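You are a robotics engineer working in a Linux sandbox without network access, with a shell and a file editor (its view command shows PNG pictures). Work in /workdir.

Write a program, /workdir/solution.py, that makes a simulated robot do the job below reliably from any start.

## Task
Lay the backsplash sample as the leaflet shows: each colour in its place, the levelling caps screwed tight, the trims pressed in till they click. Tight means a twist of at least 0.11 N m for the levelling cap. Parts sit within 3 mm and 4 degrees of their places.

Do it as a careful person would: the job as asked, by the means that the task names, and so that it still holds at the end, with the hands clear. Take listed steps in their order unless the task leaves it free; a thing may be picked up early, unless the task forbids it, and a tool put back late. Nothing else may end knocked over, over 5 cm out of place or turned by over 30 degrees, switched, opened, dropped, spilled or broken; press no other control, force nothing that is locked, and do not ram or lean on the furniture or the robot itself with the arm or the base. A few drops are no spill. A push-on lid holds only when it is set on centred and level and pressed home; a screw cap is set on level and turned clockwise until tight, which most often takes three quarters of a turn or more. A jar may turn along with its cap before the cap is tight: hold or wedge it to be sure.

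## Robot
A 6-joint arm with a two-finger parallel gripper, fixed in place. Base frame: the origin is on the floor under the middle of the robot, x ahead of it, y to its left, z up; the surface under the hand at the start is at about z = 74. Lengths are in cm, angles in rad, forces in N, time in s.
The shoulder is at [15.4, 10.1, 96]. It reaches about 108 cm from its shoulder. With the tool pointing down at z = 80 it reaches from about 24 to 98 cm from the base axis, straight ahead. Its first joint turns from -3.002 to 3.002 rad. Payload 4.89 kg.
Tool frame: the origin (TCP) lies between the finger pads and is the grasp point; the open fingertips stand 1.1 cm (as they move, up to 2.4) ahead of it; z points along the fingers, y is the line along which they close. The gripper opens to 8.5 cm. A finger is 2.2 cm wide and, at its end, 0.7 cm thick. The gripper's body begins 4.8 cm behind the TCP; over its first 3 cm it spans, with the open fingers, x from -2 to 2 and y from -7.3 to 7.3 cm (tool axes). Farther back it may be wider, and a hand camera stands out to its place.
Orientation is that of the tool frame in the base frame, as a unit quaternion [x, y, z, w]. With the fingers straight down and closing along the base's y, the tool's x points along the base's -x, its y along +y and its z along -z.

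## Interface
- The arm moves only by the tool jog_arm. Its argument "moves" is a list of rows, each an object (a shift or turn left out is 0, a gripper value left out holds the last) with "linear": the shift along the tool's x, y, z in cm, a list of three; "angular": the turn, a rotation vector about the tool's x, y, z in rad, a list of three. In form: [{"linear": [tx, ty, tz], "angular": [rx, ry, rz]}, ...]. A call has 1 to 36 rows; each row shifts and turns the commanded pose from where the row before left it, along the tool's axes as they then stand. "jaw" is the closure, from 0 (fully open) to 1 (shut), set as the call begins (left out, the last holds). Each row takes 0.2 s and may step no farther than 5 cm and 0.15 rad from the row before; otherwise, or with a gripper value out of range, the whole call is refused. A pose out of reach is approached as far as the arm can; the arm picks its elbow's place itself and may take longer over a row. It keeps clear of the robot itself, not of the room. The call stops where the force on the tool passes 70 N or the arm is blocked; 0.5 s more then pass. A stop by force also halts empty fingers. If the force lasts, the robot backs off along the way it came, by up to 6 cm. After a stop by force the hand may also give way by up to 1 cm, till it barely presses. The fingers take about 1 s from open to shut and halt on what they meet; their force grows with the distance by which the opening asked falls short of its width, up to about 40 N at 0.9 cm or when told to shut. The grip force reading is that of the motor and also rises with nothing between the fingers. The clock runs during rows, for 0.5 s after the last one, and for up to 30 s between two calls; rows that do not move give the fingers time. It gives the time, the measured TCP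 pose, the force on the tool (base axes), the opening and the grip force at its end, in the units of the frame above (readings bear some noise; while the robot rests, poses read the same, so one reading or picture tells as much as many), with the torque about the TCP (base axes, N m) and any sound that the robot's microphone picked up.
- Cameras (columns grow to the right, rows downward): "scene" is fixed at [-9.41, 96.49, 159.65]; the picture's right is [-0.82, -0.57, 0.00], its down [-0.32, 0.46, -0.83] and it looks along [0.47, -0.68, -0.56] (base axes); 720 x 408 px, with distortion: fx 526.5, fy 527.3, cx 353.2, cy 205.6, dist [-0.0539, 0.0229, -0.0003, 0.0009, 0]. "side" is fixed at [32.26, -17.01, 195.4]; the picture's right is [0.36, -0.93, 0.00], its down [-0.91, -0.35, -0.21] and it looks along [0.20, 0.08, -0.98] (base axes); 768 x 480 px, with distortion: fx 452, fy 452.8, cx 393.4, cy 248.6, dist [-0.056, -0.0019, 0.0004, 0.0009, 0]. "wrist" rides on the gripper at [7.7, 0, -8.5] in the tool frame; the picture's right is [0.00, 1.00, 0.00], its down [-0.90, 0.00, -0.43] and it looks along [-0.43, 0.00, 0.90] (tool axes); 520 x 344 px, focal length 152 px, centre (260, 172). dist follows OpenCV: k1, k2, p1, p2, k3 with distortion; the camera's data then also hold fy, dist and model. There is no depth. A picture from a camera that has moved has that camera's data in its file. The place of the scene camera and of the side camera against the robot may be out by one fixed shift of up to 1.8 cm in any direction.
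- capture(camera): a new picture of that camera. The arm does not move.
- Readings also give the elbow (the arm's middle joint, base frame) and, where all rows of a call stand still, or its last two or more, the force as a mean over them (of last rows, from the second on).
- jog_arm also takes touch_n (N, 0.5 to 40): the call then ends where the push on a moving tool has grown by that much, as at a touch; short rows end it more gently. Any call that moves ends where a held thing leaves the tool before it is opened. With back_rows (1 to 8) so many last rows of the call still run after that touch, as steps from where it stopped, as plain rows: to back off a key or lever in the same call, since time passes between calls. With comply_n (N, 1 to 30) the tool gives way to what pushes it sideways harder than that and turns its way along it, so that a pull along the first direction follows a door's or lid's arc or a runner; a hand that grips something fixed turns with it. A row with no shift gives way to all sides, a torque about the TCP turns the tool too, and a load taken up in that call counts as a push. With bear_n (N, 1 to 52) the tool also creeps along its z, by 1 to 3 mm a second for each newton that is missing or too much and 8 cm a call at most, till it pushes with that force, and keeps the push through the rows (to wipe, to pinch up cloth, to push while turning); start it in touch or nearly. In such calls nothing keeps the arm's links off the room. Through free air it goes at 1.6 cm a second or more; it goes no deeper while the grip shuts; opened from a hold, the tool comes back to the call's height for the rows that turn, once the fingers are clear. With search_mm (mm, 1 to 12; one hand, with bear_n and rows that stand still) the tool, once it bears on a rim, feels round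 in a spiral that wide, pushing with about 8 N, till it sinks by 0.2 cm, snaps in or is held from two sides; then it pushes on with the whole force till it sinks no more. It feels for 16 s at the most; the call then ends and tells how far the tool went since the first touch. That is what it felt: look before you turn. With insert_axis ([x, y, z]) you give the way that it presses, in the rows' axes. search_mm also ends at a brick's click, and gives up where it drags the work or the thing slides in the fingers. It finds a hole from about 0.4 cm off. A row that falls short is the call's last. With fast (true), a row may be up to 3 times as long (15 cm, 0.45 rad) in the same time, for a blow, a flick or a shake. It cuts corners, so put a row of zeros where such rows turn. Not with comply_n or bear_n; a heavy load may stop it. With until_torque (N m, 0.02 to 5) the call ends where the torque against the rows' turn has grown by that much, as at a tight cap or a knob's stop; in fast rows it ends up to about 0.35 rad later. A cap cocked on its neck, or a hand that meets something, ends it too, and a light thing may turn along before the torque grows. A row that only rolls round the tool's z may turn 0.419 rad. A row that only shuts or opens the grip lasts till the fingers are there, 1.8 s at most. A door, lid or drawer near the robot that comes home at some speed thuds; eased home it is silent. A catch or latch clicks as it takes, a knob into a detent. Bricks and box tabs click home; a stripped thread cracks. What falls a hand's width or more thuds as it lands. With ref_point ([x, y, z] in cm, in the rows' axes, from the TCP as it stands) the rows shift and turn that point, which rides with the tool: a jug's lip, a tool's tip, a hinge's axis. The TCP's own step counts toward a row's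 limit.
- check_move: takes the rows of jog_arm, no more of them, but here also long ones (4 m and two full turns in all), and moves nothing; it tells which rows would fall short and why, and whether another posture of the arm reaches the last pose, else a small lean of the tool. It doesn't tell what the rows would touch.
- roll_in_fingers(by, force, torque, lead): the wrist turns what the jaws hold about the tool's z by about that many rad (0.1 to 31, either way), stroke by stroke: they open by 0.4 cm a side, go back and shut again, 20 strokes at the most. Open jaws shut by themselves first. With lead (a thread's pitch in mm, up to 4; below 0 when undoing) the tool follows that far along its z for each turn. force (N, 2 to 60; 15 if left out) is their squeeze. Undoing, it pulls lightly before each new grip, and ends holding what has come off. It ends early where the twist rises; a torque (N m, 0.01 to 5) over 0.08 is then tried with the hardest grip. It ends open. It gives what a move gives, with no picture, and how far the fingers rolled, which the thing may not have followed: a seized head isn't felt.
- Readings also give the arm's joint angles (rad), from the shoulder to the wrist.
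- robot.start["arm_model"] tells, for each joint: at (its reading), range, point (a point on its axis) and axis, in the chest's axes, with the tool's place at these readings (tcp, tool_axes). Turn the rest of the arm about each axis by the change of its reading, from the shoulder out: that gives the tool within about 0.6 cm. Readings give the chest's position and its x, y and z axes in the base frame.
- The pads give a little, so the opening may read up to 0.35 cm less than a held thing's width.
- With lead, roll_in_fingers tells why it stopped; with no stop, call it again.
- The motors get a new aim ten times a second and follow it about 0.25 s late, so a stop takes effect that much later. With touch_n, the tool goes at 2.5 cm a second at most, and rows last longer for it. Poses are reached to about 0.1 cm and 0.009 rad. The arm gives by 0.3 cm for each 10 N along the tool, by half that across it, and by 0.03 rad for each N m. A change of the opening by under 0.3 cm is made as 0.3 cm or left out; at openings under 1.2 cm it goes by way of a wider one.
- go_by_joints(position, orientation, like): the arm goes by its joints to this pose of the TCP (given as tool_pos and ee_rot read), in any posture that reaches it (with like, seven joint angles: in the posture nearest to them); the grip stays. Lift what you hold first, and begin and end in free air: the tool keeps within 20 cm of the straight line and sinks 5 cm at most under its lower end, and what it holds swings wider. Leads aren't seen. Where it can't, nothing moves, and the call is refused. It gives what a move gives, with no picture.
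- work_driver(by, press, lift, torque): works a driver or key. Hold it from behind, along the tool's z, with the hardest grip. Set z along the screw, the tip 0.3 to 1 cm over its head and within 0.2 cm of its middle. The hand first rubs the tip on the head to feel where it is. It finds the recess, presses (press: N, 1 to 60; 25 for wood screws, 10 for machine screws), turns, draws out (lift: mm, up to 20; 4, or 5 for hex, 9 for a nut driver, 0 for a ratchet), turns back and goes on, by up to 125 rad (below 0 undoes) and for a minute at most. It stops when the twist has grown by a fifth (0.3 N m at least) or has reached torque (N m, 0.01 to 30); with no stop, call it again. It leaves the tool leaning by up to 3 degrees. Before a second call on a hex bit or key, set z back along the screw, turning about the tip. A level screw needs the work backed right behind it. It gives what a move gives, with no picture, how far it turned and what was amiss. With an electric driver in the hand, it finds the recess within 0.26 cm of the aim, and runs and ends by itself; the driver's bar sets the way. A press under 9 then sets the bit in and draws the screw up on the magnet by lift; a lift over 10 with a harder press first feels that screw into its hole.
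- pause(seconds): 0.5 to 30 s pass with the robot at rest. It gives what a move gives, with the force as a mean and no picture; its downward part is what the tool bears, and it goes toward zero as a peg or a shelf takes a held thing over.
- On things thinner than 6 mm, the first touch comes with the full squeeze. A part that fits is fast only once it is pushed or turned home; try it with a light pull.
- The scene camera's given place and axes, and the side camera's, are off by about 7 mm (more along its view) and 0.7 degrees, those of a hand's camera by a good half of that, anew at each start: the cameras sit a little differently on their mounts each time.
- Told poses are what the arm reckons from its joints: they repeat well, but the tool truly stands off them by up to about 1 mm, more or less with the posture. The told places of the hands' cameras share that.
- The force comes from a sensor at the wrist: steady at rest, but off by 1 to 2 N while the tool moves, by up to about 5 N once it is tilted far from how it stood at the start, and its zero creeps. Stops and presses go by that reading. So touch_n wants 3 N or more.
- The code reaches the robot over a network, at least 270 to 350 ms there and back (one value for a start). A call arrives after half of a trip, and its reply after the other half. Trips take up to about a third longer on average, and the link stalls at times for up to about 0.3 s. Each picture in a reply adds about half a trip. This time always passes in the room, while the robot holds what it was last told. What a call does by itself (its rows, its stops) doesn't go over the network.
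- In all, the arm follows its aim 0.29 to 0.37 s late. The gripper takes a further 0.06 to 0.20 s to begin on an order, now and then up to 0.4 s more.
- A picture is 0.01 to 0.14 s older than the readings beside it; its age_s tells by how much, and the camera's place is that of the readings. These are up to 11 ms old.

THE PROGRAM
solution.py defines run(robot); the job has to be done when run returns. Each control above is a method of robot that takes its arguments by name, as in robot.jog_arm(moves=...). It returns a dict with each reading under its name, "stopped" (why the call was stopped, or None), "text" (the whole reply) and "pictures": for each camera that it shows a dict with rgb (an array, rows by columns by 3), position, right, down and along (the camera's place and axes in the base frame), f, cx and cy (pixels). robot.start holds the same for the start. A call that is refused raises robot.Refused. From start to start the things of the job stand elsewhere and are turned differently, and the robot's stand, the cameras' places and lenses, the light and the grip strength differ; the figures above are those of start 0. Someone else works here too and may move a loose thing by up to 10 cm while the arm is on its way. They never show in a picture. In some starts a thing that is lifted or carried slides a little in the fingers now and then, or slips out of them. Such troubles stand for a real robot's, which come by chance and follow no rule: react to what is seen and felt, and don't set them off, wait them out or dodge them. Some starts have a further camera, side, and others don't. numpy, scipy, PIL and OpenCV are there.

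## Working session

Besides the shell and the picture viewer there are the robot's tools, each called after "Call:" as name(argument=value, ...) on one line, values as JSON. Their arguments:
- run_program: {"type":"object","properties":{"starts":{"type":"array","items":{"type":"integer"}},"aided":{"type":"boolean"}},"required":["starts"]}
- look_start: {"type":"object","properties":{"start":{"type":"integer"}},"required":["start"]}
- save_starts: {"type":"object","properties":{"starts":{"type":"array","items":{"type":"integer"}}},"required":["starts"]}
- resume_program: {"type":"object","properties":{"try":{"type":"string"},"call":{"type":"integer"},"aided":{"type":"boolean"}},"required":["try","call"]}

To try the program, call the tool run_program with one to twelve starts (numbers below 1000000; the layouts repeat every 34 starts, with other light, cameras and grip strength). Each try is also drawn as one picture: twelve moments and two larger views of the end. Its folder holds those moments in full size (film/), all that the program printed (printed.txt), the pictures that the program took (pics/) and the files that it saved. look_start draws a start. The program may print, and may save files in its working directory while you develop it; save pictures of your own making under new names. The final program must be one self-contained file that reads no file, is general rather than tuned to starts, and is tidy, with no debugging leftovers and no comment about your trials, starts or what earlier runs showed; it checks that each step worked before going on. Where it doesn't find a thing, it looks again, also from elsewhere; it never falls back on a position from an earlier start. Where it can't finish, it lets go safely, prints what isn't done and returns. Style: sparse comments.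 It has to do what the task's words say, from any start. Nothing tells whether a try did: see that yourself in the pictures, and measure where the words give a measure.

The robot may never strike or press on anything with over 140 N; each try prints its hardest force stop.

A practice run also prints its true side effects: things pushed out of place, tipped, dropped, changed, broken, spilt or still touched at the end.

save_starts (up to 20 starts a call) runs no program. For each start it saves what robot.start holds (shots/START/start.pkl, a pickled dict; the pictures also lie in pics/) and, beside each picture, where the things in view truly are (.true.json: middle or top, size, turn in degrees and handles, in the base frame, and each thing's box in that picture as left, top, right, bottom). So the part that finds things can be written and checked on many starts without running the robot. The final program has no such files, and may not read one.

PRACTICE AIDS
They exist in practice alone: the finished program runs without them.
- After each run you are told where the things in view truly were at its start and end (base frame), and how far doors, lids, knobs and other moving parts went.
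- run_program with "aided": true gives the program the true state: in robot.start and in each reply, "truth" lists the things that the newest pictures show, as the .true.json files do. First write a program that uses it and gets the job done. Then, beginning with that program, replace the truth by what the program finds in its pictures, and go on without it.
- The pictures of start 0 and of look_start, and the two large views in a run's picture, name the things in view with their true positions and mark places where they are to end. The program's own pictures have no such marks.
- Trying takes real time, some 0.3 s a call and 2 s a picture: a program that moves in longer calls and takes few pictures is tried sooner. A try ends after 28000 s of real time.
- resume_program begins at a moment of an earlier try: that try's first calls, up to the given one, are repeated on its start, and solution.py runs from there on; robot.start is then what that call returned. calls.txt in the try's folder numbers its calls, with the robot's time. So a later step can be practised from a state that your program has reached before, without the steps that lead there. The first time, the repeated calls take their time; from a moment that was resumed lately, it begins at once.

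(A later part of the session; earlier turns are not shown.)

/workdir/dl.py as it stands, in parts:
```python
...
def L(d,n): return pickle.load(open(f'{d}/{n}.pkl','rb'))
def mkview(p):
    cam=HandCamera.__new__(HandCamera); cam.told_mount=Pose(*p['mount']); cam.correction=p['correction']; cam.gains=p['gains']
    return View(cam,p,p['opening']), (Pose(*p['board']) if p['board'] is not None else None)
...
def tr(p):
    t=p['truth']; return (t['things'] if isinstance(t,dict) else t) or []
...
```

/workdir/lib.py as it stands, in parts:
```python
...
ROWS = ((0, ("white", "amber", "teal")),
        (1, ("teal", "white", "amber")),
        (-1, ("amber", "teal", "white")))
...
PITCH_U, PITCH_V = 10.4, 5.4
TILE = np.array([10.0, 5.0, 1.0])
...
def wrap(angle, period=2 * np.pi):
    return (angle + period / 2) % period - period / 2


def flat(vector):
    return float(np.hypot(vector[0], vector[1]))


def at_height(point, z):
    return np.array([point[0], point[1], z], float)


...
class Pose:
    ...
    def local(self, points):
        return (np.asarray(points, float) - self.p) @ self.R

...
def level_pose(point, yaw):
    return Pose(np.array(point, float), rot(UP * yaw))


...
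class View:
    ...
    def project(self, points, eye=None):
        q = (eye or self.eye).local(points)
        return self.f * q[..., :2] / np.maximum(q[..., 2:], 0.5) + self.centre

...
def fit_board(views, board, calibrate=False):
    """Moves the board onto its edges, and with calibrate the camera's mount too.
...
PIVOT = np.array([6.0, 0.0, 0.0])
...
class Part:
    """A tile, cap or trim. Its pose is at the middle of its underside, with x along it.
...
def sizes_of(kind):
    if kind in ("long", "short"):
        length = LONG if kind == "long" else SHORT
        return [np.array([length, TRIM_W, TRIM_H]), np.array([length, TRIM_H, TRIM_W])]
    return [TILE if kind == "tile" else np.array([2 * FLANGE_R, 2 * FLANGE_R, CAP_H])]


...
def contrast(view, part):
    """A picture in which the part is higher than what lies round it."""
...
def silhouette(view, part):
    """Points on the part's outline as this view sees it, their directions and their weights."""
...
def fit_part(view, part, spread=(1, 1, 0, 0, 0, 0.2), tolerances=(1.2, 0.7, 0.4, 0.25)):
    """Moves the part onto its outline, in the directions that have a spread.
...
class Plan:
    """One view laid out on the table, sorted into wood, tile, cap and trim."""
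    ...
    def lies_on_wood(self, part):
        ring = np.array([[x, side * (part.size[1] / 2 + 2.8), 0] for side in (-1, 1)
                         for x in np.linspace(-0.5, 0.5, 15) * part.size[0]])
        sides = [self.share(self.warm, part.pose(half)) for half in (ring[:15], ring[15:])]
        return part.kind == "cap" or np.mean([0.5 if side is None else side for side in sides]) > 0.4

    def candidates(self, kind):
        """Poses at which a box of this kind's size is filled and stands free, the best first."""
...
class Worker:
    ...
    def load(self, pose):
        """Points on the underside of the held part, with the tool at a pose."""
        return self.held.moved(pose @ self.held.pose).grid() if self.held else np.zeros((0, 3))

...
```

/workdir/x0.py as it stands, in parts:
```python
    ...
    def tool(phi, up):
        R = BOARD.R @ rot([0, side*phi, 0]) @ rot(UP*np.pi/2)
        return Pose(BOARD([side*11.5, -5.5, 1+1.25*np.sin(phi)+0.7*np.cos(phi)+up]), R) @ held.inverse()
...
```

View /workdir/runs/022_start1/film.png

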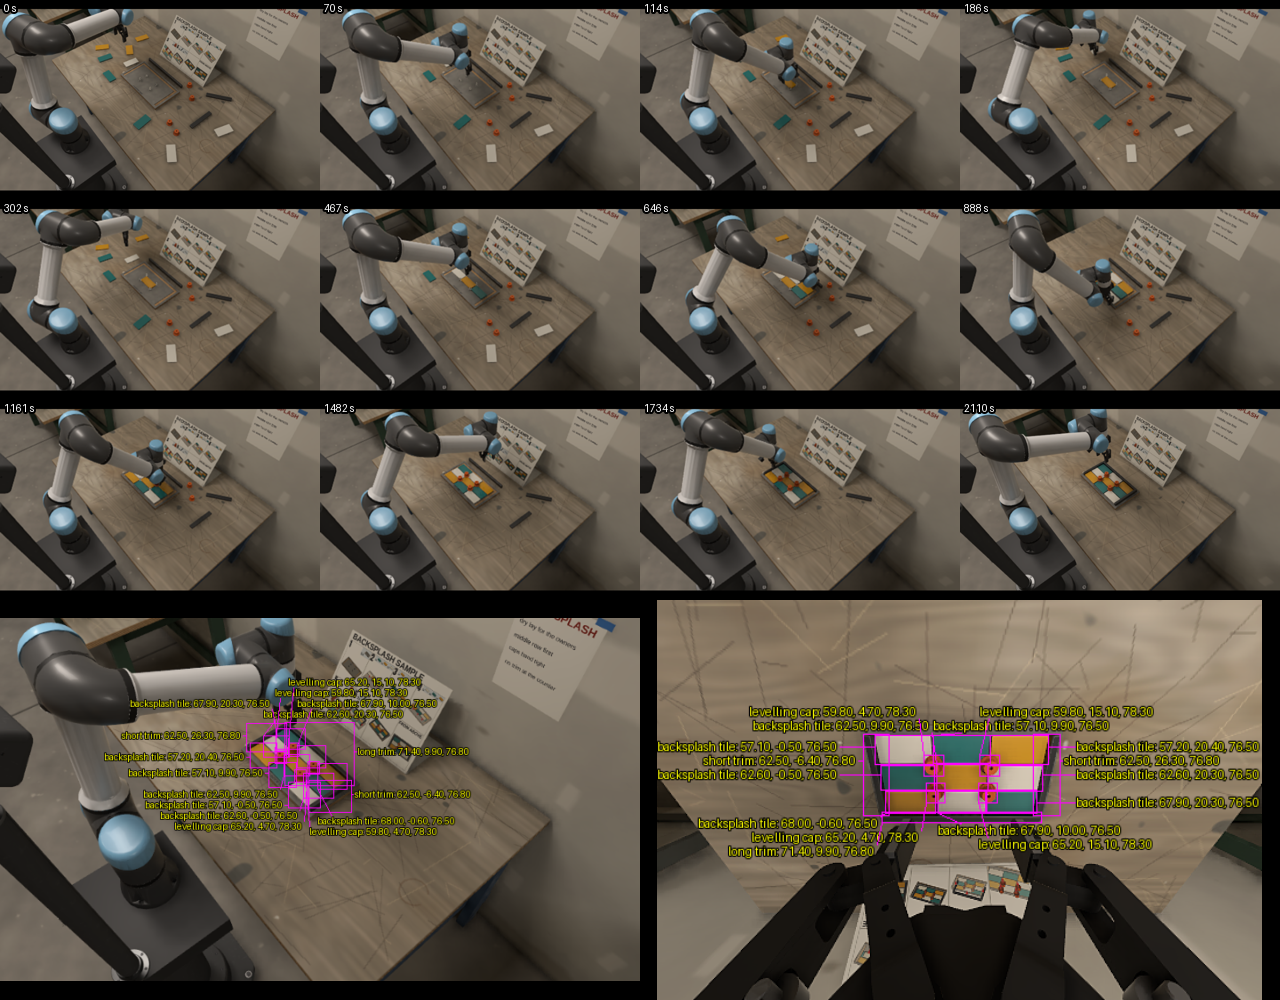

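```bash
cd /workdir && cat dl.py && grep -n "^seat" runs/022_start33/log.txt | tail -32; grep "^seat" runs/022_start1/log.txt | tail -18
```

```text
from lib import *
import pickle,time,glob,os,sys
def L(d,n): return pickle.load(open(f'{d}/{n}.pkl','rb'))
def mkview(p):
    cam=HandCamera.__new__(HandCamera); cam.told_mount=Pose(*p['mount']); cam.correction=p['correction']; cam.gains=p['gains']
    return View(cam,p,p['opening']), (Pose(*p['board']) if p['board'] is not None else None)
S18=[0,4,7,13,14,16,21,23,27,28,31,32]
def names(s,pre): return sorted(os.path.basename(f)[:-4] for f in glob.glob(f'runs/018_start{s}/{pre}[0-9].pkl'))
def tr(p):
    t=p['truth']; return (t['things'] if isinstance(t,dict) else t) or []
def scatter(sets,xr,yr,title='',n=440):
    im=np.full((n,n,3),255,np.uint8); f=lambda x,y:(int((x-xr[0])/(xr[1]-xr[0])*n),int(n-(y-yr[0])/(yr[1]-yr[0])*n))
    for x in np.arange(np.ceil(xr[0]*2)/2,xr[1],0.5): cv2.line(im,f(x,yr[0]),f(x,yr[1]),(210,)*3); cv2.putText(im,'%.1f'%x,(f(x,0)[0],n-3),0,0.35,(0,0,0))
    for y in np.arange(np.ceil(yr[0]*2)/2,yr[1],0.5): cv2.line(im,f(xr[0],y),f(xr[1],y),(210,)*3); cv2.putText(im,'%.1f'%y,(2,f(0,y)[1]),0,0.35,(0,0,0))
    for X,Y,c in sets:
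        for x,y in zip(X,Y): cv2.circle(im,f(x,y),1,c,-1)
    cv2.putText(im,title,(30,14),0,0.5,(0,0,0)); return im
51:seat tile 0 [0.0, 0.0] 0.27 F [-0.0, 0.2, 0.3] spot [-0.5, -2.8] Tz 0.0
77:seat tile 0 [0.0, 0.0] 0.02 F [1.5, 1.1, 0.9] spot [-11.4, -7.4] Tz -2.0
104:seat tile 0 [0.0, 0.0] 0.01 F [0.8, 0.7, 2.0] spot [-7.5, -6.4] Tz -0.0
156:seat tile 0 [0.0, 0.0] 0.04 F [-1.0, -0.9, 1.7] spot [8.2, 7.6] Tz 1.1
185:seat tile 0 [0.0, 0.0] -0.01 F [0.1, -0.5, 0.1] spot [-2.1, 4.6] Tz -1.0
215:seat tile 0 [0.0, 0.0] -0.02 F [-0.2, 0.5, 1.3] spot [-0.2, -4.1] Tz 0.0
297:seat tile 0 [0.0, 0.0] 0.02 F [0.4, -0.3, 1.1] spot [-3.5, 2.4] Tz 1.0
329:seat tile 0 [0.0, 0.0] 0.08 F [0.0, 0.0, 1.2] spot [0.5, -2.5] Tz 2.0
362:seat tile 0 [0.0, 0.0] 0.05 F [0.3, -0.3, 2.0] spot [-1.8, 6.4] Tz 2.0
597:seat long 0 [0.0, 0.0] 0.28 F [-0.2, -0.3, 5.3] spot [3.4, -0.9] Tz 5.0
602:seat long 1 [0.08, 0.0] 0.26 F [0.7, -1.1, 6.2] spot [-2.6, 0.0] Tz 1.9
607:seat long 2 [0.12, -0.06] 0.26 F [0.3, -0.8, 6.5] spot [-1.0, -0.5] Tz -4.1
612:seat long 3 [0.13, -0.1] 0.23 F [-0.2, -0.8, 6.8] spot [1.1, -0.7] Tz -2.1
617:seat long 4 [0.12, -0.14] 0.23 F [1.1, 0.2, 5.6] spot [3.9, 2.7] Tz -1.0
622:seat long 5 [0.18, -0.21] 0.25 F [0.3, 2.2, 4.7] spot [-0.4, 0.2] Tz -1.8
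627:seat long 6 [0.2, -0.13] 0.23 F [0.6, 2.0, 5.2] spot [-1.3, 1.3] Tz -1.8
632:seat long 7 [0.23, -0.05] 0.23 F [-1.5, 0.2, 6.6] spot [-0.2, 0.8] Tz 0.0
637:seat long 8 [0.15, -0.04] 0.22 F [-1.8, -0.2, 6.5] spot [0.9, 1.8] Tz -1.0
642:seat long 9 [0.07, -0.13] 0.29 F [0.6, 2.2, 5.7] spot [-1.6, -0.5] Tz 4.2
647:seat long 10 [0.1, -0.05] 0.26 F [-1.8, 0.3, 7.1] spot [0.8, 1.1] Tz -5.0
652:seat long 11 [0.02, -0.12] 0.26 F [-0.3, 2.5, 5.0] spot [1.6, -1.8] Tz 0.3
706:seat long 0 [0.0, 0.0] 0.15 F [-0.9, 0.1, 6.8] spot [-2.0, -0.6] Tz 0.0
753:seat short 0 [0.0, 0.0] -0.04 F [0.3, 1.5, 1.1] spot [-1.1, -12.5] Tz -3.0
817:seat short 0 [0.0, 0.0] 0.1 F [-2.2, 0.6, 7.1] spot [0.8, 0.2] Tz -1.0
847:seat short 0 [0.0, 0.0] 0.09 F [-0.6, -0.9, 1.0] spot [5.2, 3.3] Tz 5.0
seat tile 0 [0.0, 0.0] 0.04 F [-0.1, 0.1, 1.6] spot [0.1, -1.1] Tz -1.0
seat tile 0 [0.0, 0.0] 0.05 F [-0.5, 0.1, 1.6] spot [3.6, 0.9] Tz 1.0
seat long 0 [0.0, 0.0] 0.1 F [0.7, -1.1, 4.1] spot [-2.0, -3.3] Tz -0.9
seat short 0 [0.0, 0.0] 0.03 F [0.3, 2.7, 1.7] spot [0.9, 1.1] Tz 6.1
seat short 0 [0.0, 0.0] 0.14 F [-1.5, 5.1, 1.7] spot [0.5, -5.7] Tz -2.9
seat short 0 [0.0, 0.0] 1.87 F [-0.8, -0.3, 1.6] spot [10.1, -0.4] Tz 2.0
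seat short 1 [-0.12, -0.02] 1.69 F [-2.6, -2.0, 2.6] spot [11.3, 3.1] Tz -10.8
seat short 2 [-0.2, -0.1] 1.55 F [0.3, -0.8, 0.7] spot [1.4, 1.1] Tz -3.0
seat short 3 [-0.19, -0.22] 1.49 F [-1.8, -1.7, 1.4] spot [6.6, 0.4] Tz -9.9
seat short 4 [-0.27, -0.3] 0.74 F [3.7, 0.0, 3.1] spot [-22.2, -2.6] Tz -8.0
seat short 5 [-0.19, -0.22] 0.72 F [2.2, 0.2, 3.0] spot [-16.6, -0.6] Tz -10.0
seat short 6 [-0.11, -0.21] 0.69 F [-2.5, -0.3, 5.8] spot [-6.5, -0.1] Tz -3.0
seat short 7 [-0.19, -0.22] 0.68 F [2.8, 0.1, 4.5] spot [-13.6, -0.3] Tz -9.0
seat short 8 [-0.11, -0.22] 0.66 F [-2.8, -0.5, 6.0] spot [-5.3, 0.0] Tz -4.0
seat short 9 [-0.19, -0.25] 0.63 F [2.9, -0.2, 4.8] spot [-12.6, 0.6] Tz -8.0
seat short 10 [-0.11, -0.26] 0.62 F [-2.2, -0.2, 5.5] spot [-7.3, -0.9] Tz -4.0
seat short 11 [-0.19, -0.27] 0.52 F [2.9, -0.1, 2.9] spot [-22.6, -1.9] Tz -8.0
seat short 0 [0.0, 0.0] 0.12 F [-2.1, 1.0, 8.4] spot [1.2, -1.0] Tz 0.0
```

```bash
cd /workdir && grep -A22 "c396 " runs/022_start33/log.txt | cut -c1-170 | head -40; grep -E "^(pushed|top|track)" runs/022_start0/log.txt | tr '\n' ';'
```

```text
  c396 PIC p63 _look4<look_at
  c397 t1246 go<look_at p [82.68, 6.79, 87.96] y0.140 F [-0.6, 0.0, 1.0] T [0.01, -0.14, 0.01] op 6.97/0  
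  c398 PIC p64 _look4<look_at
  c399 t1249 go<look_at p [82.62, 6.76, 89.01] y0.140 F [-1.3, -0.3, 0.8] T [0.05, -0.24, -0.02] op 6.97/0  
  c400 PIC p65 _look4<look_at
  c401 t1252 go<look_at p [86.52, 7.34, 86.02] y0.128 F [-0.4, 0.1, 0.5] T [-0.01, -0.11, 0.01] op 6.97/0  
  c402 PIC p66 _look4<look_at
  c403 t1256 go<look_at p [82.59, 6.79, 99.99] y0.090 F [-0.9, -0.1, 0.2] T [0.02, -0.17, -0.01] op 6.97/0  
  c404 PIC p67 _look4<look_at
  c405 t1262 go<look_at p [82.42, 7.19, 91.02] y2.065 F [-0.4, -0.2, 1.0] T [0.02, -0.1, 0.0] op 6.97/0  
  c406 PIC p68 _look4<look_at
  c407 t1267 go<look_at p [85.37, 5.62, 90.98] y0.072 F [-1.0, 0.1, 0.5] T [-0.01, -0.18, 0.0] op 6.97/0  
  c408 PIC p69 _look4<look_at
  c409 t1273 go<look_at p [82.65, 3.56, 91.01] y-1.929 F [-0.5, 0.6, 0.4] T [-0.07, -0.12, 0.02] op 6.97/0  
  c410 PIC p70 _look4<look_at
STRAY long trim p70 at [2.7, 20.2, -0.7] fill 0.69 err [0.2, 0.2, 0.1] yaw -1 tilt 8/0
fetch long trim True (0.63, 5.3, [0.0, -0.0, 0.9])
  c411 t1278 grip<pick p [82.65, 3.56, 91.01] y-1.929 F [-0.8, 0.9, 0.6] T [-0.1, -0.16, 0.01] op 5.27/0  
  c412 t1282 go<pick p [83.4, 7.51, 80.48] y-1.452 F [-0.4, -0.5, 1.2] T [0.07, -0.15, 0.02] op 5.27/0  
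  c413 t1285 touch<pick p [82.98, 7.26, 77.29] y-1.452 F [-0.4, -0.2, 1.2] T [0.03, -0.12, 0.01] op 5.27/0  
  c414 t1287 grip<pick p [82.97, 7.27, 77.34] y-1.450 F [-1.0, 0.0, 2.2] T [0.01, -0.08, 0.06] op 1.39/38  
  c415 t1289 touch<pick p [83.01, 7.28, 78.28] y-1.452 F [-1.0, -0.4, -1.6] T [0.09, -0.2, 0.0] op 1.39/38  
  c416 t1291 rise<pick p [83.01, 7.31, 81.29] y-1.452 F [-0.5, -0.5, -2.2] T [0.08, -0.12, -0.01] op 1.39/38  
track [0.03, 0.04] 0.09 0.94;top 0 0 1.01;track [-0.03, 0.01] -0.0 0.92;top -1 0 1.01;track [-0.0, -0.01] -0.05 0.92;top 1 0 1.0;track [0.02, 0.02] 0.07 0.84;pushed (-1, 0) 0 0.31 0.1 False;pushed (1, 0) 0 0.21 -0.0 False;track [-0.0, -0.01] -0.01 0.91;track [-0.01, -0.02] 0.01 0.93;top 0 1 1.03;track [-0.02, 0.03] 0.05 0.88;top -1 1 1.02;track [0.0, 0.03] -0.04 0.84;top 1 1 1.03;track [0.0, -0.04] -0.04 0.82;pushed (0, 1) 1 0.54 0.04 False;pushed (-1, 1) 1 0.85 0.14 False;pushed (1, 1) 1 0.84 0.13 False;pushed (-1, 1) 0 0.15 0.08 False;pushed (1, 1) 0 0.23 0.11 False;track [0.01, 0.0] 0.04 0.77;pushed (-1, 1) 1 0.3 0.11 False;track [0.01, 0.01] -0.04 0.8;track [-0.0, -0.0] -0.01 0.79;top 0 -1 1.03;track [-0.01, 0.03] 0.02 0.77;top -1 -1 1.02;track [0.01, -0.01] 0.0 0.78;top 1 -1 1.03;track [0.01, 0.01] -0.01 0.71;pushed (-1, 1) 1 0.34 0.11 False;pushed (1, 1) 1 0.26 0.09 False;pushed (0, -1) 1 0.56 0.04 False;pushed (-1, -1) 1 0.49 0.03 False;pushed (1, -1) 1 0.55 0.08 False;pushed (-1, -1) 0 0.31 0.03 False;pushed (1, -1) 0 0.25 0.05 False;track [-0.01, 0.01] 0.03 0.8;pushed (-1, 1) 1 0.36 0.04 False;track [-0.01, -0.03] -0.12 0.75;pushed (-1, 1) 1 0.38 0.04 False;track [0.0, 0.0] 0.13 0.8;track [-0.0, 0.0] -0.01 0.76;track [0.0, -0.01] 0.04 0.74;track [-0.02, -0.05] 0.07 0.74;track [-0.04, -0.02] -0.04 0.74;track [0.04, 0.02] 0.08 0.76;track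 [-0.01, 0.01] 0.08 0.88;track [-0.05, -0.01] -0.04 0.84;track [0.09, -0.0] -0.07 0.94;
```

```bash
cd /workdir && awk '/c66[0-9] /,/c700 /' runs/022_start1/log.txt | cut -c1-150 | head -60; python - <<'E'
from dl import *
d='runs/022_start1'
for n in range(106,118):
    p=L(d,'p%d'%n); v,b=mkview(p)
    print(n,p['who'][1:3],[(np.round(b.local(t['centre']),1).tolist(),t['yaw'],t.get('tilt'),np.round(t['size'],1).tolist()) for t in tr(p) if 'short' in t['name']])
E
```

```text
  c660 t1846 press<fit_trim p [62.53, 26.12, 80.4] y0.000 F [-6.2, -1.3, 18.2] T [-0.03, 0.06, 0.04] op 0.00/32  {'heard': 'snap'}
  c661 t1847 feel<press p [62.48, 26.09, 81.47] y-0.000 F [-0.8, 0.4, 1.2] T [-0.07, -0.1, -0.01] op 0.00/31  
  c662 t1850 touch<feel p [62.52, 26.1, 80.41] y0.000 F [-0.6, 0.0, 1.6] T [-0.02, -0.13, 0.03] op 0.00/32 stopped in row 10: the force on the tool ch
press 2.17 True 18.2 2.05
  c663 t1851 rise<press p [62.51, 26.1, 81.39] y0.000 F [-0.9, 0.2, 0.5] T [-0.05, -0.13, 0.0] op 0.00/32  
  c664 t1853 grip<look_at p [62.51, 26.1, 81.39] y0.000 F [-1.0, 0.4, 0.7] T [-0.08, -0.13, 0.0] op 7.05/0  
  c665 t1856 go<look_at p [58.99, 9.85, 90.95] y0.000 F [-0.5, 0.2, 0.6] T [-0.04, -0.06, 0.01] op 7.05/0  
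  c666 PIC p107 _look4<look_at
track [-0.05, -0.0] 0.12 0.85
  c667 t1861 go<look_at p [89.76, -26.58, 88.0] y-0.962 F [-0.6, 0.0, 0.7] T [-0.03, -0.06, 0.02] op 7.05/0  
  c668 PIC p108 _look4<look_at
  c669 t1864 grip<pick p [89.76, -26.58, 88.0] y-0.962 F [-0.7, 0.2, 0.7] T [-0.05, -0.09, 0.02] op 5.52/0  
  c670 t1866 go<pick p [86.01, -21.16, 79.81] y-0.962 F [-0.7, 0.1, 1.2] T [-0.02, -0.09, 0.03] op 5.52/0  
  c671 t1870 touch<pick p [86.0, -21.18, 76.57] y-0.962 F [-0.6, 0.6, 0.9] T [-0.1, -0.08, 0.03] op 5.52/0  
  c672 t1872 grip<pick p [85.99, -21.17, 76.59] y-0.962 F [-0.8, 0.6, 1.2] T [-0.14, -0.1, 0.0] op 2.52/41  
  c673 t1873 rise<pick p [85.97, -21.17, 79.57] y-0.962 F [-1.0, 0.4, -0.5] T [-0.01, -0.09, 0.0] op 2.52/42  
  c674 t1877 go<quarter_turn p [50.56, -1.61, 83.52] y0.000 F [-0.6, 0.2, -0.5] T [-0.05, -0.01, 0.01] op 2.52/42  
  c675 t1882 quarter_turn<fit_trim p [50.63, -3.48, 80.22] y0.000 F [-1.6, 2.3, 0.3] T [-0.25, 0.08, -0.32] op 2.49/41  
  c676 t1884 touch<sink p [50.6, -3.44, 79.0] y0.002 F [-1.3, 3.0, 1.1] T [-0.18, 0.03, -0.28] op 2.49/42 stopped in row 10: the force on the tool cha
rolled 1 -0.02
  c677 t1886 grip<quarter_turn p [50.6, -3.44, 79.0] y0.002 F [-1.7, 3.0, 0.8] T [-0.18, 0.0, -0.32] op 4.32/0  
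  c678 t1888 quarter_turn<fit_trim p [47.08, -3.4, 79.0] y-0.000 F [-1.2, 2.6, 0.3] T [-0.09, 0.04, -0.28] op 4.32/0  
  c679 t1889 rise<quarter_turn p [47.11, -3.39, 85.0] y-0.005 F [-1.4, 2.4, 0.3] T [-0.1, 0.01, -0.3] op 4.32/0  
  c680 t1892 quarter_turn<fit_trim p [47.13, -3.42, 88.04] y0.002 F [-0.4, 0.2, 0.8] T [-0.06, -0.05, 0.02] op 4.32/0  
  c681 t1894 grip<look_at p [47.13, -3.42, 88.03] y0.004 F [-0.4, 0.3, 0.8] T [-0.07, -0.05, 0.01] op 6.99/0  
  c682 t1897 go<look_at p [57.08, -2.14, 89.96] y0.004 F [-0.7, 0.1, 0.9] T [-0.05, -0.09, 0.02] op 6.99/0  
  c683 PIC p109 _look4<look_at
  c684 t1899 grip<pick p [57.08, -2.14, 89.96] y0.004 F [-0.9, 0.2, 0.6] T [-0.06, -0.11, 0.02] op 4.41/0  
  c685 t1901 go<pick p [56.69, -2.3, 82.91] y0.012 F [-0.5, 0.5, 1.1] T [-0.08, -0.05, 0.03] op 4.41/0  
  c686 t1904 touch<pick p [56.73, -2.33, 79.67] y0.012 F [-0.7, 0.2, 0.8] T [-0.05, -0.08, 0.03] op 4.41/0  
  c687 t1906 grip<pick p [56.73, -2.33, 79.68] y0.012 F [-0.4, 0.1, 0.9] T [-0.07, -0.07, 0.03] op 1.41/42  
  c688 t1908 grip<pick p [56.73, -2.33, 79.68] y0.012 F [-0.4, 0.2, 0.9] T [-0.05, -0.05, 0.03] op 2.01/0  
  c689 t1910 pick<take p [56.71, -2.32, 81.01] y0.012 F [-1.1, 0.3, 0.5] T [-0.07, -0.13, 0.0] op 2.01/0  
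  c690 t1912 grip<pick p [56.71, -2.31, 81.0] y0.012 F [-1.0, 0.4, 0.4] T [-0.07, -0.14, 0.01] op 1.41/42  
  c691 t1914 rise<pick p [56.68, -2.31, 83.99] y0.012 F [-0.7, 0.3, -0.7] T [-0.06, -0.09, 0.0] op 1.41/42  
  c692 t1916 go<bring p [62.45, -6.39, 81.63] y0.006 F [-3.7, 1.2, 2.7] T [-0.04, -0.24, 0.08] op 1.41/42  
  c693 t1918 seat<fit_trim p [62.45, -6.39, 81.63] y0.006 F [-3.5, 1.1, 2.6] T [-0.04, -0.21, 0.07] op 1.41/42  
  c694 t1919 touch<seat p [62.51, -6.43, 81.59] y0.004 F [-1.1, -0.2, -0.1] T [0.01, -0.13, 0.01] op 1.41/42 stopped in row 2: the force on the tool c
  c695 t1920 touch<sink p [62.51, -6.41, 81.49] y0.004 F [-1.4, 0.2, 0.9] T [-0.04, -0.11, 0.04] op 1.41/41 stopped in row 3: the force on the tool ch
  c696 t1923 seat<fit_trim p [62.46, -6.42, 81.39] y0.006 F [-4.3, 0.8, 4.2] T [-0.06, -0.38, 0.09] op 1.41/42  
seat short 0 [0.0, 0.0] 1.87 F [-0.8, -0.3, 1.6] spot [10.1, -0.4] Tz 2.0
  c697 t1924 rise<seat p [62.47, -6.41, 81.65] y0.004 F [-0.5, 0.5, -0.4] T [-0.09, -0.06, 0.01] op 1.41/42  
  c698 t1925 seat<fit_trim p [62.48, -6.42, 81.66] y0.004 F [-0.7, 0.3, -0.5] T [-0.06, -0.07, 0.02] op 1.41/41  
  c699 t1927 touch<sink p [62.4, -6.52, 81.3] y0.004 F [-2.0, 0.2, 0.9] T [-0.05, -0.14, 0.02] op 1.41/42 stopped in row 6: the force on the tool chan
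  c700 t1930 seat<fit_trim p [62.34, -6.47, 81.21] y0.000 F [-6.1, -0.9, 5.2] T [-0.04, -0.4, -0.04] op 1.41/42  
106 ['look_at', 'measure'] [([-12.0, -5.4, 2.2], -91.0, 0, [1.4, 16.0, 2.5]), ([36.2, 27.4, -1.3], 35.0, 90, [1.4, 16.0, 2.5])]
107 ['look_at', 'track_board'] [([-16.5, -0.1, 0.8], -90.0, 0, [1.4, 16.0, 2.5]), ([36.2, 27.4, -1.3], 35.0, 90, [1.4, 16.0, 2.5])]
108 ['look_at', 'measure'] [([-16.4, -0.0, 0.8], -90.0, 0, [1.4, 16.0, 2.5]), ([36.3, 27.3, -1.3], 35.0, 90, [1.4, 16.0, 2.5])]
109 ['look_at', 'measure'] [([-16.4, -0.0, 0.8], -90.0, 0, [1.4, 16.0, 2.5]), ([12.2, -5.5, 2.2], -89.0, 0, [1.4, 16.0, 2.5])]
110 ['look_at', 'track_board'] [([-16.4, -0.0, 0.8], -90.0, 0, [1.4, 16.0, 2.5]), ([24.0, 0.3, -0.8], -91.0, 0, [1.4, 16.0, 2.5])]
111 ['look_at', 'locate'] [([-16.4, -0.1, 0.8], -90.0, 0, [1.4, 16.0, 2.5]), ([24.0, 0.3, -0.8], -91.0, 0, [1.4, 16.0, 2.5])]
112 ['look_at', 'locate'] [([-16.4, -0.1, 0.8], -90.0, 0, [1.4, 16.0, 2.5]), ([24.0, 0.3, -0.8], -91.0, 0, [1.4, 16.0, 2.5])]
113 ['look_at', 'locate'] [([-16.4, -0.1, 0.8], -90.0, 0, [1.4, 16.0, 2.5]), ([24.0, 0.3, -0.8], -91.0, 0, [1.4, 16.0, 2.5])]
114 ['look_at', 'locate'] [([-16.4, -0.1, 0.8], -90.0, 0, [1.4, 16.0, 2.5]), ([24.0, 0.3, -0.8], -91.0, 0, [1.4, 16.0, 2.5])]
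115 ['look_at', 'tour'] [([-16.4, -0.1, 0.8], -90.0, 0, [1.4, 16.0, 2.5]), ([24.0, 0.3, -0.8], -91.0, 0, [1.4, 16.0, 2.5])]
116 ['look_at', 'measure'] [([-16.4, -0.1, 0.8], -90.0, 0, [1.4, 16.0, 2.5]), ([24.0, 0.3, -0.8], -91.0, 0, [1.4, 16.0, 2.5])]
117 ['look_at', 'track_board'] [([-16.4, -0.1, 0.8], -90.0, 0, [1.4, 16.0, 2.5]), ([16.3, -0.0, 0.8], -90.0, 0, [1.4, 16.0, 2.5])]
```

```bash
cd /workdir
cat > k1.py <<'E'
from dl import *
d='runs/022_start0'
out=[]
for n in sorted(int(os.path.basename(f)[1:-4]) for f in glob.glob(d+'/p*.pkl')):
    p=L(d,'p%d'%n)
    if 'track_board' not in p['who']: continue
    v,b=mkview(p); b,_=fit_board([v],b)
    print(n,' '.join('%s'%([round(x,1) for x in b.local(t['centre'])[:2].tolist()]+[round(np.degrees(wrap(np.radians(t['yaw'])-b.yaw,np.pi)))]) for t in sorted(tr(p),key=lambda t:(round(b.local(t['centre'])[1]/5.4),round(b.local(t['centre'])[0]/10))) if 'tile' in t['name'] and t['centre'][2]>76).replace(', ',','))
E
python k1.py
```

```text
15 
18 [0.0,-0.1,0]
21 [-10.6,0.0,0] [0.0,-0.1,0]
24 [-10.6,0.0,0] [-0.0,-0.1,0] [10.6,-0.1,0]
25 [-10.5,0.0,0] [-0.0,-0.1,0] [10.4,-0.0,0]
26 [-10.5,0.1,0] [-0.0,-0.0,0] [10.4,-0.0,0]
29 [-10.5,0.0,0] [0.0,-0.1,0] [10.4,-0.1,0] [0.0,6.0,0]
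32 [-10.5,-0.1,0] [0.0,-0.1,0] [10.4,-0.1,0] [-10.6,6.0,0] [0.0,6.0,0]
35 [-10.5,-0.1,0] [-0.0,-0.1,0] [10.4,-0.0,0] [-10.6,6.0,0] [-0.0,6.0,0] [10.5,6.1,0]
36 [-10.5,-0.1,0] [0.0,-0.0,0] [10.4,-0.0,0] [-10.5,5.5,0] [0.0,5.5,0] [10.5,5.5,0]
37 [-10.5,-0.1,0] [-0.0,-0.1,0] [10.4,-0.0,0] [-10.5,5.4,0] [-0.0,5.4,0] [10.5,5.5,0]
38 [-10.5,-0.1,0] [-0.0,-0.0,0] [10.4,-0.0,0] [-10.5,5.4,0] [-0.0,5.5,0] [10.5,5.5,0]
41 [0.0,-6.0,0] [-10.5,-0.1,0] [0.0,-0.1,0] [10.4,-0.1,0] [-10.5,5.4,0] [-0.0,5.4,0] [10.5,5.4,0]
44 [-10.7,-6.0,0] [-0.0,-6.0,0] [-10.4,0.1,-3] [-0.0,0.0,0] [10.4,-0.1,0] [-10.5,5.4,0] [-0.0,5.4,0] [10.5,5.4,0]
47 [-10.7,-6.0,0] [-0.0,-6.0,0] [10.6,-6.0,0] [-10.4,0.1,-3] [-0.0,0.0,0] [10.4,0.1,2] [-10.5,5.4,0] [-0.0,5.4,0] [10.5,5.4,0]
48 [-10.4,-5.5,0] [-0.0,-5.5,0] [10.4,-5.5,0] [-10.4,0.1,-3] [-0.0,0.0,0] [10.4,0.1,2] [-10.5,5.4,0] [-0.0,5.4,0] [10.5,5.4,0]
49 [-10.4,-5.5,0] [0.0,-5.5,0] [10.4,-5.4,0] [-10.4,0.1,-3] [0.0,0.0,0] [10.4,0.2,2] [-10.5,5.4,0] [-0.0,5.4,0] [10.5,5.5,0]
50 [-10.4,-5.5,0] [-0.0,-5.5,0] [10.4,-5.5,0] [-10.4,0.1,-3] [-0.0,0.0,0] [10.4,0.1,2] [-10.5,5.4,0] [-0.0,5.4,0] [10.5,5.4,0]
51 [-10.4,-5.5,0] [0.0,-5.5,0] [10.4,-5.5,0] [-10.4,0.1,-3] [-0.0,0.0,0] [10.4,0.1,2] [-10.5,5.4,0] [-0.0,5.4,0] [10.5,5.4,0]
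54 [-10.4,-5.5,0] [-0.0,-5.5,0] [10.5,-5.4,0] [-10.4,0.1,-2] [-0.0,-0.1,0] [10.4,0.2,2] [-10.5,5.3,0] [-0.0,5.3,0] [10.5,5.5,0]
57 [-10.4,-5.4,0] [0.0,-5.4,0] [10.4,-5.4,0] [-10.5,0.2,-2] [0.0,-0.0,0] [10.4,0.2,2] [-10.5,5.4,0] [0.0,5.5,0] [10.5,5.5,0]
60 [-10.3,-5.5,0] [0.1,-5.4,0] [10.5,-5.5,0] [-10.4,0.1,-2] [-0.0,0.0,0] [10.5,0.1,2] [-10.4,5.4,0] [-0.0,5.4,0] [10.5,5.5,0]
64 [-10.4,-5.5,0] [-0.0,-5.4,0] [10.4,-5.5,0] [-10.5,0.1,-2] [-0.1,0.0,0] [10.4,0.1,2] [-10.5,5.4,0] [-0.1,5.4,0] [10.4,5.5,0]
86 [-10.4,-5.5,0] [0.0,-5.4,0] [10.4,-5.5,0] [-10.5,0.1,-2] [-0.1,-0.0,0] [10.4,0.2,2] [-10.5,5.4,0] [-0.1,5.4,0] [10.4,5.5,0]
88 [-10.4,-5.5,0] [0.0,-5.4,0] [10.4,-5.5,0] [-10.5,0.1,-2] [-0.1,0.0,0] [10.4,0.2,2] [-10.4,5.4,0] [-0.0,5.4,0] [10.5,5.5,0]
90 [-10.4,-5.5,0] [0.0,-5.4,0] [10.4,-5.4,0] [-10.5,0.1,-2] [-0.1,0.0,0] [10.4,0.2,2] [-10.5,5.4,0] [-0.1,5.4,0] [10.4,5.5,0]
```

```bash
cd /workdir && awk '/ c237 /,/ c250 /' runs/022_start0/log.txt | cut -c1-150; awk '/ c144 /,/ c152 /' runs/022_start0/log.txt | cut -c1-150
cat > k2.py <<'E'
from dl import *
def draw(v,parts,box,scale=5):
    im=cv2.resize(np.clip(v.rgb*130,0,255).astype(np.uint8),None,fx=scale,fy=scale,interpolation=cv2.INTER_CUBIC)
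    for part,c in parts:
        pts,_,_=silhouette(v,part)
        for x,y in (v.project(part.pose(pts))+0.5)*scale: cv2.circle(im,(int(x),int(y)),1,c,-1)
    x0,y0,x1,y1=[int(k*scale) for k in box]; return im[y0:y1,x0:x1]
if __name__=='__main__':
    p=L('runs/022_start0','p48'); v,b=mkview(p); b,_=fit_board([v],b)
    parts=[]
    for row,cols in ROWS:
        for c,col in zip((-1,0,1),cols):
            t=Part('tile',TILE,b@level_pose([c*PITCH_U,row*PITCH_V,0],0),col); f,a,_=fit_part(v,t,tolerances=(0.5,0.3,0.2)); parts.append((f,(255,0,255)))
    a=draw(v,parts,(140,120,380,270))
    p=L('runs/022_start33','p64'); v,b=mkview(p)
    t=[t for t in tr(p) if 'long' in t['name']][0]
    t=Part('long',sizes_of('long')[0],level_pose(at_height(t['centre'],74),np.radians(t['yaw'])))
    c=draw(v,[(t,(255,0,255))],(20,100,500,300),2.5)
    cv2.imwrite('v/s.png',np.vstack([a,c])[...,::-1])
    pl=Plan(v,b); print([(np.round(q.p,1)) for q in pl.candidates('long')],fit_part(v,t)[1:],pl.lies_on_wood(t))
E
python k2.py
```

```text
  c237 t532 go<bring p [56.69, 0.55, 81.79] y-1.568 F [0.2, 0.2, -0.5] T [-0.07, 0.01, 0.03] op 5.00/39  
  c238 PIC p43 _look4<check_hold
hold tile amber [-0.01, -0.05, -0.11] [-0.0, -0.006, 0.001] 0.8
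  c239 t534 seat<lay_tile p [56.69, 0.55, 81.79] y-1.568 F [0.2, 0.2, -0.4] T [-0.07, 0.01, 0.03] op 5.00/38  
  c240 t536 touch<seat p [56.69, 0.54, 79.61] y-1.568 F [-0.1, 0.1, -0.3] T [-0.03, -0.01, 0.03] op 5.00/38  
  c241 t539 touch<sink p [56.72, 0.54, 78.53] y-1.568 F [0.2, 0.0, 1.2] T [-0.02, -0.01, 0.01] op 5.00/38 stopped in row 10: the force on the tool cha
seat tile 0 [0.0, 0.0] 0.08 F [0.2, 0.0, 1.6] spot [-2.7, 1.0] Tz -2.0
  c242 t541 grip<let_go p [56.69, 0.55, 78.51] y-1.568 F [0.5, -0.1, 0.8] T [0.0, 0.05, 0.0] op 5.40/0  
  c243 t543 rise<let_go p [56.68, 0.54, 81.03] y-1.568 F [0.4, 0.2, -0.5] T [-0.04, 0.06, -0.01] op 5.40/0  
  c244 t545 grip<feel p [56.68, 0.54, 81.03] y-1.568 F [-0.1, 0.1, -0.6] T [-0.03, -0.02, -0.02] op 0.00/29  
  c245 t546 feel<lay_tile p [56.7, 0.55, 80.53] y-1.568 F [0.2, -0.1, 0.4] T [-0.01, 0.0, 0.0] op 0.00/28  
  c246 t549 touch<feel p [56.71, 0.56, 79.39] y-1.568 F [-1.5, -0.4, 3.7] T [0.11, 0.02, 0.01] op 0.00/28 stopped in row 10: the force on the tool cha
top -1 -1 1.02
  c247 t550 rise<lay_tile p [56.68, 0.57, 80.37] y-1.568 F [-0.1, -0.4, -0.4] T [0.02, -0.01, 0.0] op 0.00/28  
  c248 t552 grip<look_at p [56.68, 0.57, 80.36] y-1.568 F [0.0, -0.3, -0.5] T [0.01, 0.02, 0.01] op 7.00/0  
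  c249 t557 go<look_at p [59.15, -10.0, 90.91] y-0.004 F [0.0, 0.4, -0.8] T [-0.08, 0.01, 0.01] op 7.00/0  
  c250 PIC p44 _look4<look_at
  c144 t317 grip<let_go p [68.73, 0.58, 78.49] y-1.568 F [0.7, 0.0, 0.6] T [-0.01, 0.08, 0.0] op 5.40/0  
  c145 t319 rise<let_go p [68.7, 0.59, 80.98] y-1.568 F [0.2, -0.1, -0.4] T [-0.03, 0.03, -0.01] op 5.40/0  
  c146 t321 grip<feel p [68.7, 0.59, 80.97] y-1.568 F [0.3, -0.1, -0.6] T [-0.03, 0.03, -0.02] op 0.00/30  
  c147 t322 feel<lay_tile p [68.71, 0.58, 80.46] y-1.568 F [0.4, -0.1, 0.7] T [0.0, 0.03, 0.02] op 0.00/29  
  c148 t325 touch<feel p [68.69, 0.62, 79.39] y-1.568 F [1.2, -0.5, 0.5] T [0.06, 0.14, 0.0] op 0.00/30 stopped in row 9: the force on the tool change
top -1 1 1.02
  c149 t326 rise<lay_tile p [68.68, 0.62, 80.34] y-1.568 F [0.3, 0.3, -0.2] T [-0.04, 0.06, -0.01] op 0.00/29  
  c150 t328 grip<look_at p [68.68, 0.62, 80.36] y-1.568 F [0.2, 0.2, 0.0] T [-0.04, 0.03, -0.01] op 7.00/0  
  c151 t333 go<look_at p [59.21, -9.97, 90.95] y-0.002 F [0.5, 0.2, 0.1] T [-0.05, 0.06, 0.01] op 7.00/0  
  c152 PIC p32 _look4<look_at
[array([83. ,  7.1, 74. ]), array([83. ,  6.9, 74. ]), array([83. ,  6.8, 74. ]), array([83.7,  3.3, 74. ])] (np.float64(0.7434279705573081), np.int64(1)) True
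```

View /workdir/v/s.png

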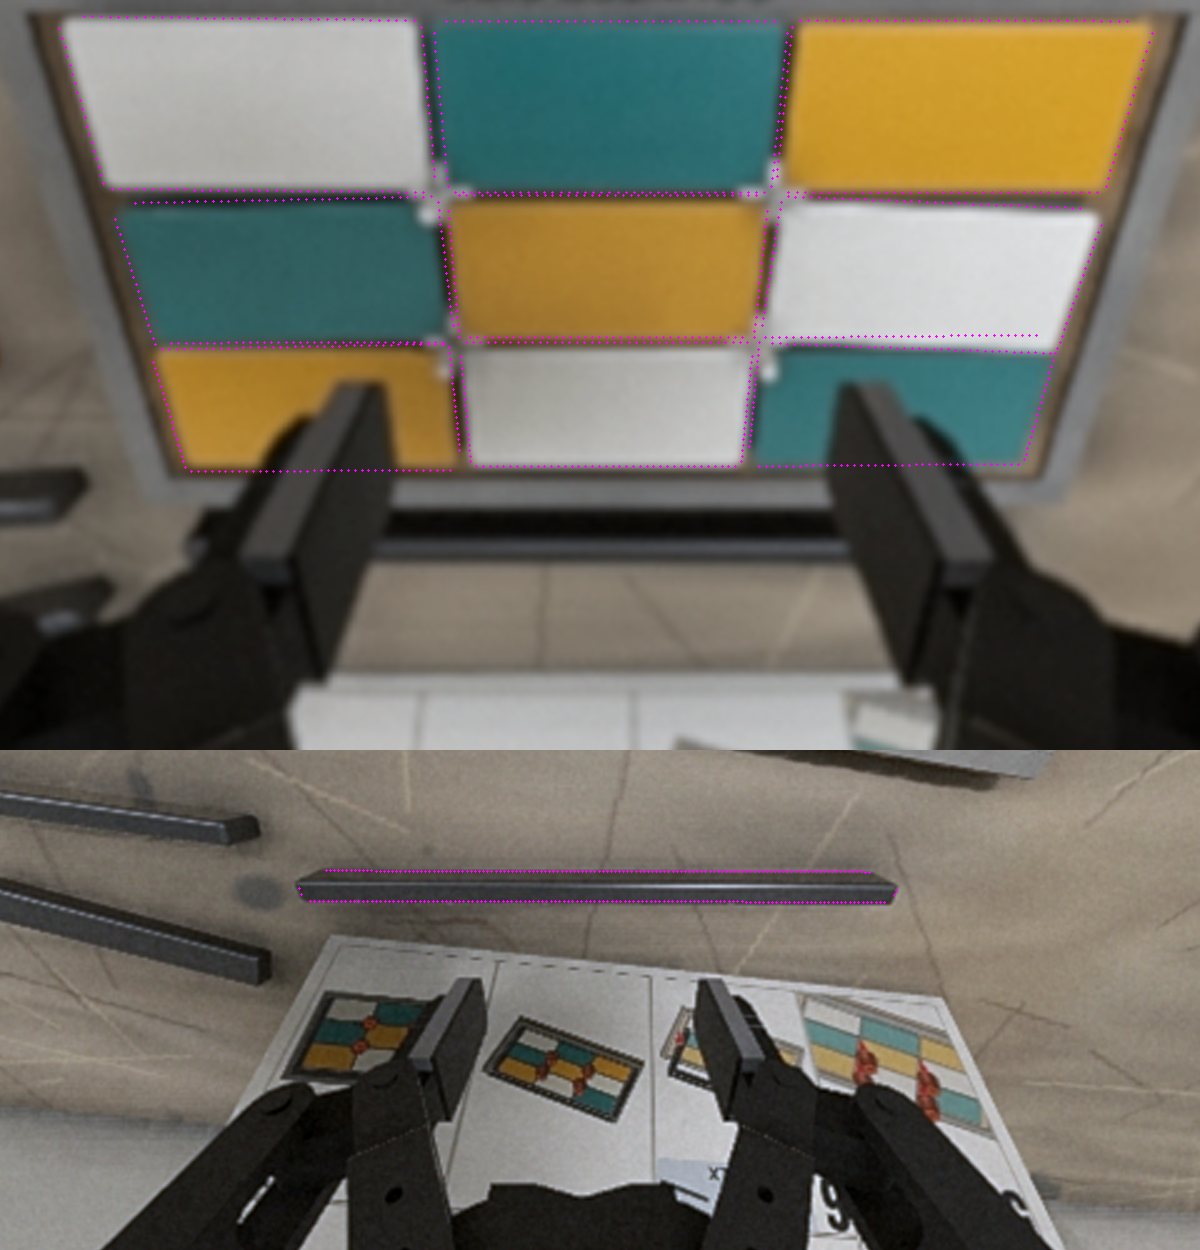

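```bash
cd /workdir && cat > k3.py <<'E'
from dl import *
from multiprocessing import Pool
def one(f):
    p=pickle.load(open(f,'rb'))
    if p['board'] is None: return []
    v,b=mkview(p); o=[]
    for t in tr(p):
        if 'long' in t['name'] and flat(np.array(t['centre'])-v.tool.p)<5 and v.tool.p[2]<90 and v.tool.p[2]>85 and t['centre'][2]<75.5:
            T=Part('long',sizes_of('long')[t.get('tilt',0)>45],level_pose(at_height(t['centre'],74),np.radians(t['yaw'])))
            pl=Plan(v,b); c=pl.candidates('long')
            if not c: o.append((f,'nocand')); continue
            fits=[]
            for size in sizes_of('long'):
                pose=c[0]; away=(pose.p-v.eye.p)/(v.eye.p[2]-pose.p[2])*[1,1,0]
                fits.append(fit_part(v,Part('long',size,Pose(pose.p-away*(size[2]/2-1),pose.R))))
            F,a,e=max(fits,key=lambda f:f[1])
            o.append((f[5:],T.lying,F.lying,np.round(T.pose.local(F.pose.p)[:2],2).tolist(),round(a,2),int(e),round(min(f[1] for f in fits),2)))
    return o
if __name__=='__main__':
    with Pool(8) as P:
        for o in P.map(one,sorted(glob.glob('runs/02[02]_*/p*.pkl'))):
            for x in o: print(*x)
E
nproc; python k3.py
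```

```text
2
020_start11/p53.pkl False False [0.01, 0.03] 0.89 2 0.34
020_start16/p51.pkl False False [-0.16, 0.19] 0.72 2 0.68
020_start18/p50.pkl False False [0.17, 0.23] 0.67 1 0.56
020_start18/p51.pkl False False [-0.19, 0.25] 0.72 1 0.54
020_start18/p52.pkl False False [0.08, 0.08] 0.97 1 0.91
020_start18/p62.pkl False False [-0.27, 0.24] 0.88 1 0.59
020_start18/p63.pkl False False [-0.2, 0.22] 0.87 1 0.42
020_start18/p64.pkl False False [-2.37, 0.13] 0.92 0 0.41
020_start18/p74.pkl False False [-0.23, 0.22] 0.91 1 0.62
020_start18/p75.pkl False False [0.16, 0.25] 0.88 1 0.31
020_start18/p76.pkl False False [-0.05, 0.65] 0.94 2 0.92
020_start2/p48.pkl False False [-0.22, 0.27] 0.77 1 0.33
020_start2/p49.pkl False False [-0.25, 0.29] 0.98 2 0.28
020_start33/p59.pkl False False [0.21, 0.17] 0.69 1 0.48
020_start33/p60.pkl False False [-0.16, 0.17] 0.76 2 0.4
020_start33/p62.pkl False False [0.22, 0.26] 0.83 1 0.46
020_start33/p63.pkl False False [-0.16, 0.28] 0.8 1 0.63
020_start33/p64.pkl False True [0.58, 0.67] 0.89 1 0.67
020_start33/p66.pkl False True [-0.96, -0.06] 0.67 1 0.61
020_start33/p67.pkl False False [0.19, 0.18] 0.58 1 0.43
020_start33/p68.pkl False True [0.85, 0.63] 0.8 1 0.75
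020_start33/p70.pkl False False [0.14, 0.19] 0.75 2 0.42
020_start33/p71.pkl False False [-0.08, 0.17] 0.74 2 0.4
020_start33/p73.pkl False False [-0.14, 0.13] 0.8 1 0.49
020_start33/p74.pkl False False [0.2, 0.29] 0.81 1 0.67
020_start33/p75.pkl False False [-0.24, 0.15] 0.94 1 0.43
020_start4/p53.pkl False False [0.27, 0.3] 0.89 1 0.29
020_start4/p54.pkl False False [0.2, 0.23] 0.86 1 0.67
020_start4/p55.pkl False False [0.06, 0.66] 0.88 2 0.7
020_start4/p57.pkl False True [-0.04, -0.04] 0.67 0 0.35
020_start4/p58.pkl False True [-0.89, -0.07] 0.69 1 0.39
020_start4/p59.pkl False False [-0.18, 0.16] 0.99 1 0.29
022_start0/p65.pkl False False [0.16, 0.25] 0.84 1 0.69
022_start0/p66.pkl False False [0.17, 0.24] 0.84 1 0.66
022_start0/p67.pkl False False [0.09, 0.2] 0.93 1 0.26
022_start0/p72.pkl False False [-0.23, 0.25] 0.81 1 0.27
022_start0/p73.pkl False False [-0.21, 0.22] 0.85 1 0.27
022_start0/p74.pkl False True [0.51, 0.64] 0.84 0 0.81
022_start0/p79.pkl False False [0.14, 0.25] 0.82 1 0.67
022_start0/p80.pkl False False [0.05, 0.26] 0.6 2 0.2
022_start0/p81.pkl False False [-0.12, 0.23] 0.98 1 0.79
022_start1/p100.pkl False True [0.19, 0.6] 0.92 0 0.61
022_start1/p84.pkl False True [-0.33, -0.08] 0.67 0 0.5
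022_start1/p85.pkl False False [-0.06, 0.16] 0.83 1 0.69
022_start1/p86.pkl False False [0.14, 0.62] 0.88 2 0.69
022_start1/p91.pkl False False [-0.09, 0.21] 0.85 1 0.15
022_start1/p92.pkl False False [-0.1, 0.22] 0.91 1 0.56
022_start1/p93.pkl False False [-0.08, 0.11] 0.99 1 0.38
022_start1/p98.pkl False False [-0.15, 0.22] 0.84 1 0.22
022_start1/p99.pkl False False [-0.15, 0.21] 0.84 1 0.64
022_start33/p64.pkl False True [1.03, -0.0] 0.59 1 0.56
022_start33/p65.pkl False False [0.15, 0.23] 0.86 1 0.63
022_start33/p66.pkl False False [-0.22, 0.21] 0.97 1 0.74
022_start33/p71.pkl False False [0.17, 0.12] 0.66 1 0.6
022_start33/p72.pkl False False [-0.06, 0.12] 0.75 1 0.58
022_start33/p78.pkl False False [-0.16, 0.26] 0.81 1 0.48
022_start33/p79.pkl False False [-0.2, 0.28] 0.94 1 0.29
022_start33/p80.pkl False False [-0.06, 0.71] 0.92 2 0.82
```

```bash
cd /workdir && cat > k4.py <<'E'
from dl import *
rows=[]
for f in ['020_start33/p64','022_start33/p64','020_start4/p55','020_start4/p58','022_start0/p74','022_start1/p86','022_start1/p100','020_start18/p64','020_start11/p53']:
    p=pickle.load(open('runs/'+f+'.pkl','rb')); v,b=mkview(p)
    t=[t for t in tr(p) if 'long' in t['name']][0]
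    T=Part('long',sizes_of('long')[0],level_pose(at_height(t['centre'],74),np.radians(t['yaw'])))
    pts,_,_=silhouette(v,T); px=v.project(T.pose(pts)); s=6
    row=[]
    for img in (np.clip(v.rgb*150,0,255).astype(np.uint8), cv2.cvtColor(np.clip((contrast(v,T)+1.5)*170,0,255).astype(np.uint8),cv2.COLOR_GRAY2RGB)):
        im=cv2.resize(img,None,fx=s,fy=s,interpolation=cv2.INTER_CUBIC)
        for x,y in (px[::2]+0.5)*s: cv2.circle(im,(int(x),int(y)),1,(255,0,255),-1)
        im=cv2.copyMakeBorder(im,200,200,200,200,0)
        for e in (px[px[:,0].argmin()]+[12,0],px[px[:,0].argmax()]-[12,0]):
            x,y=(e*s).astype(int)+200; row.append(im[y-75:y+65,x-150:x+150])
    rows.append(np.hstack(row))
cv2.imwrite('v/s.png',np.vstack(rows)[...,::-1])
E
python k4.py
```

```text
(no output)
```

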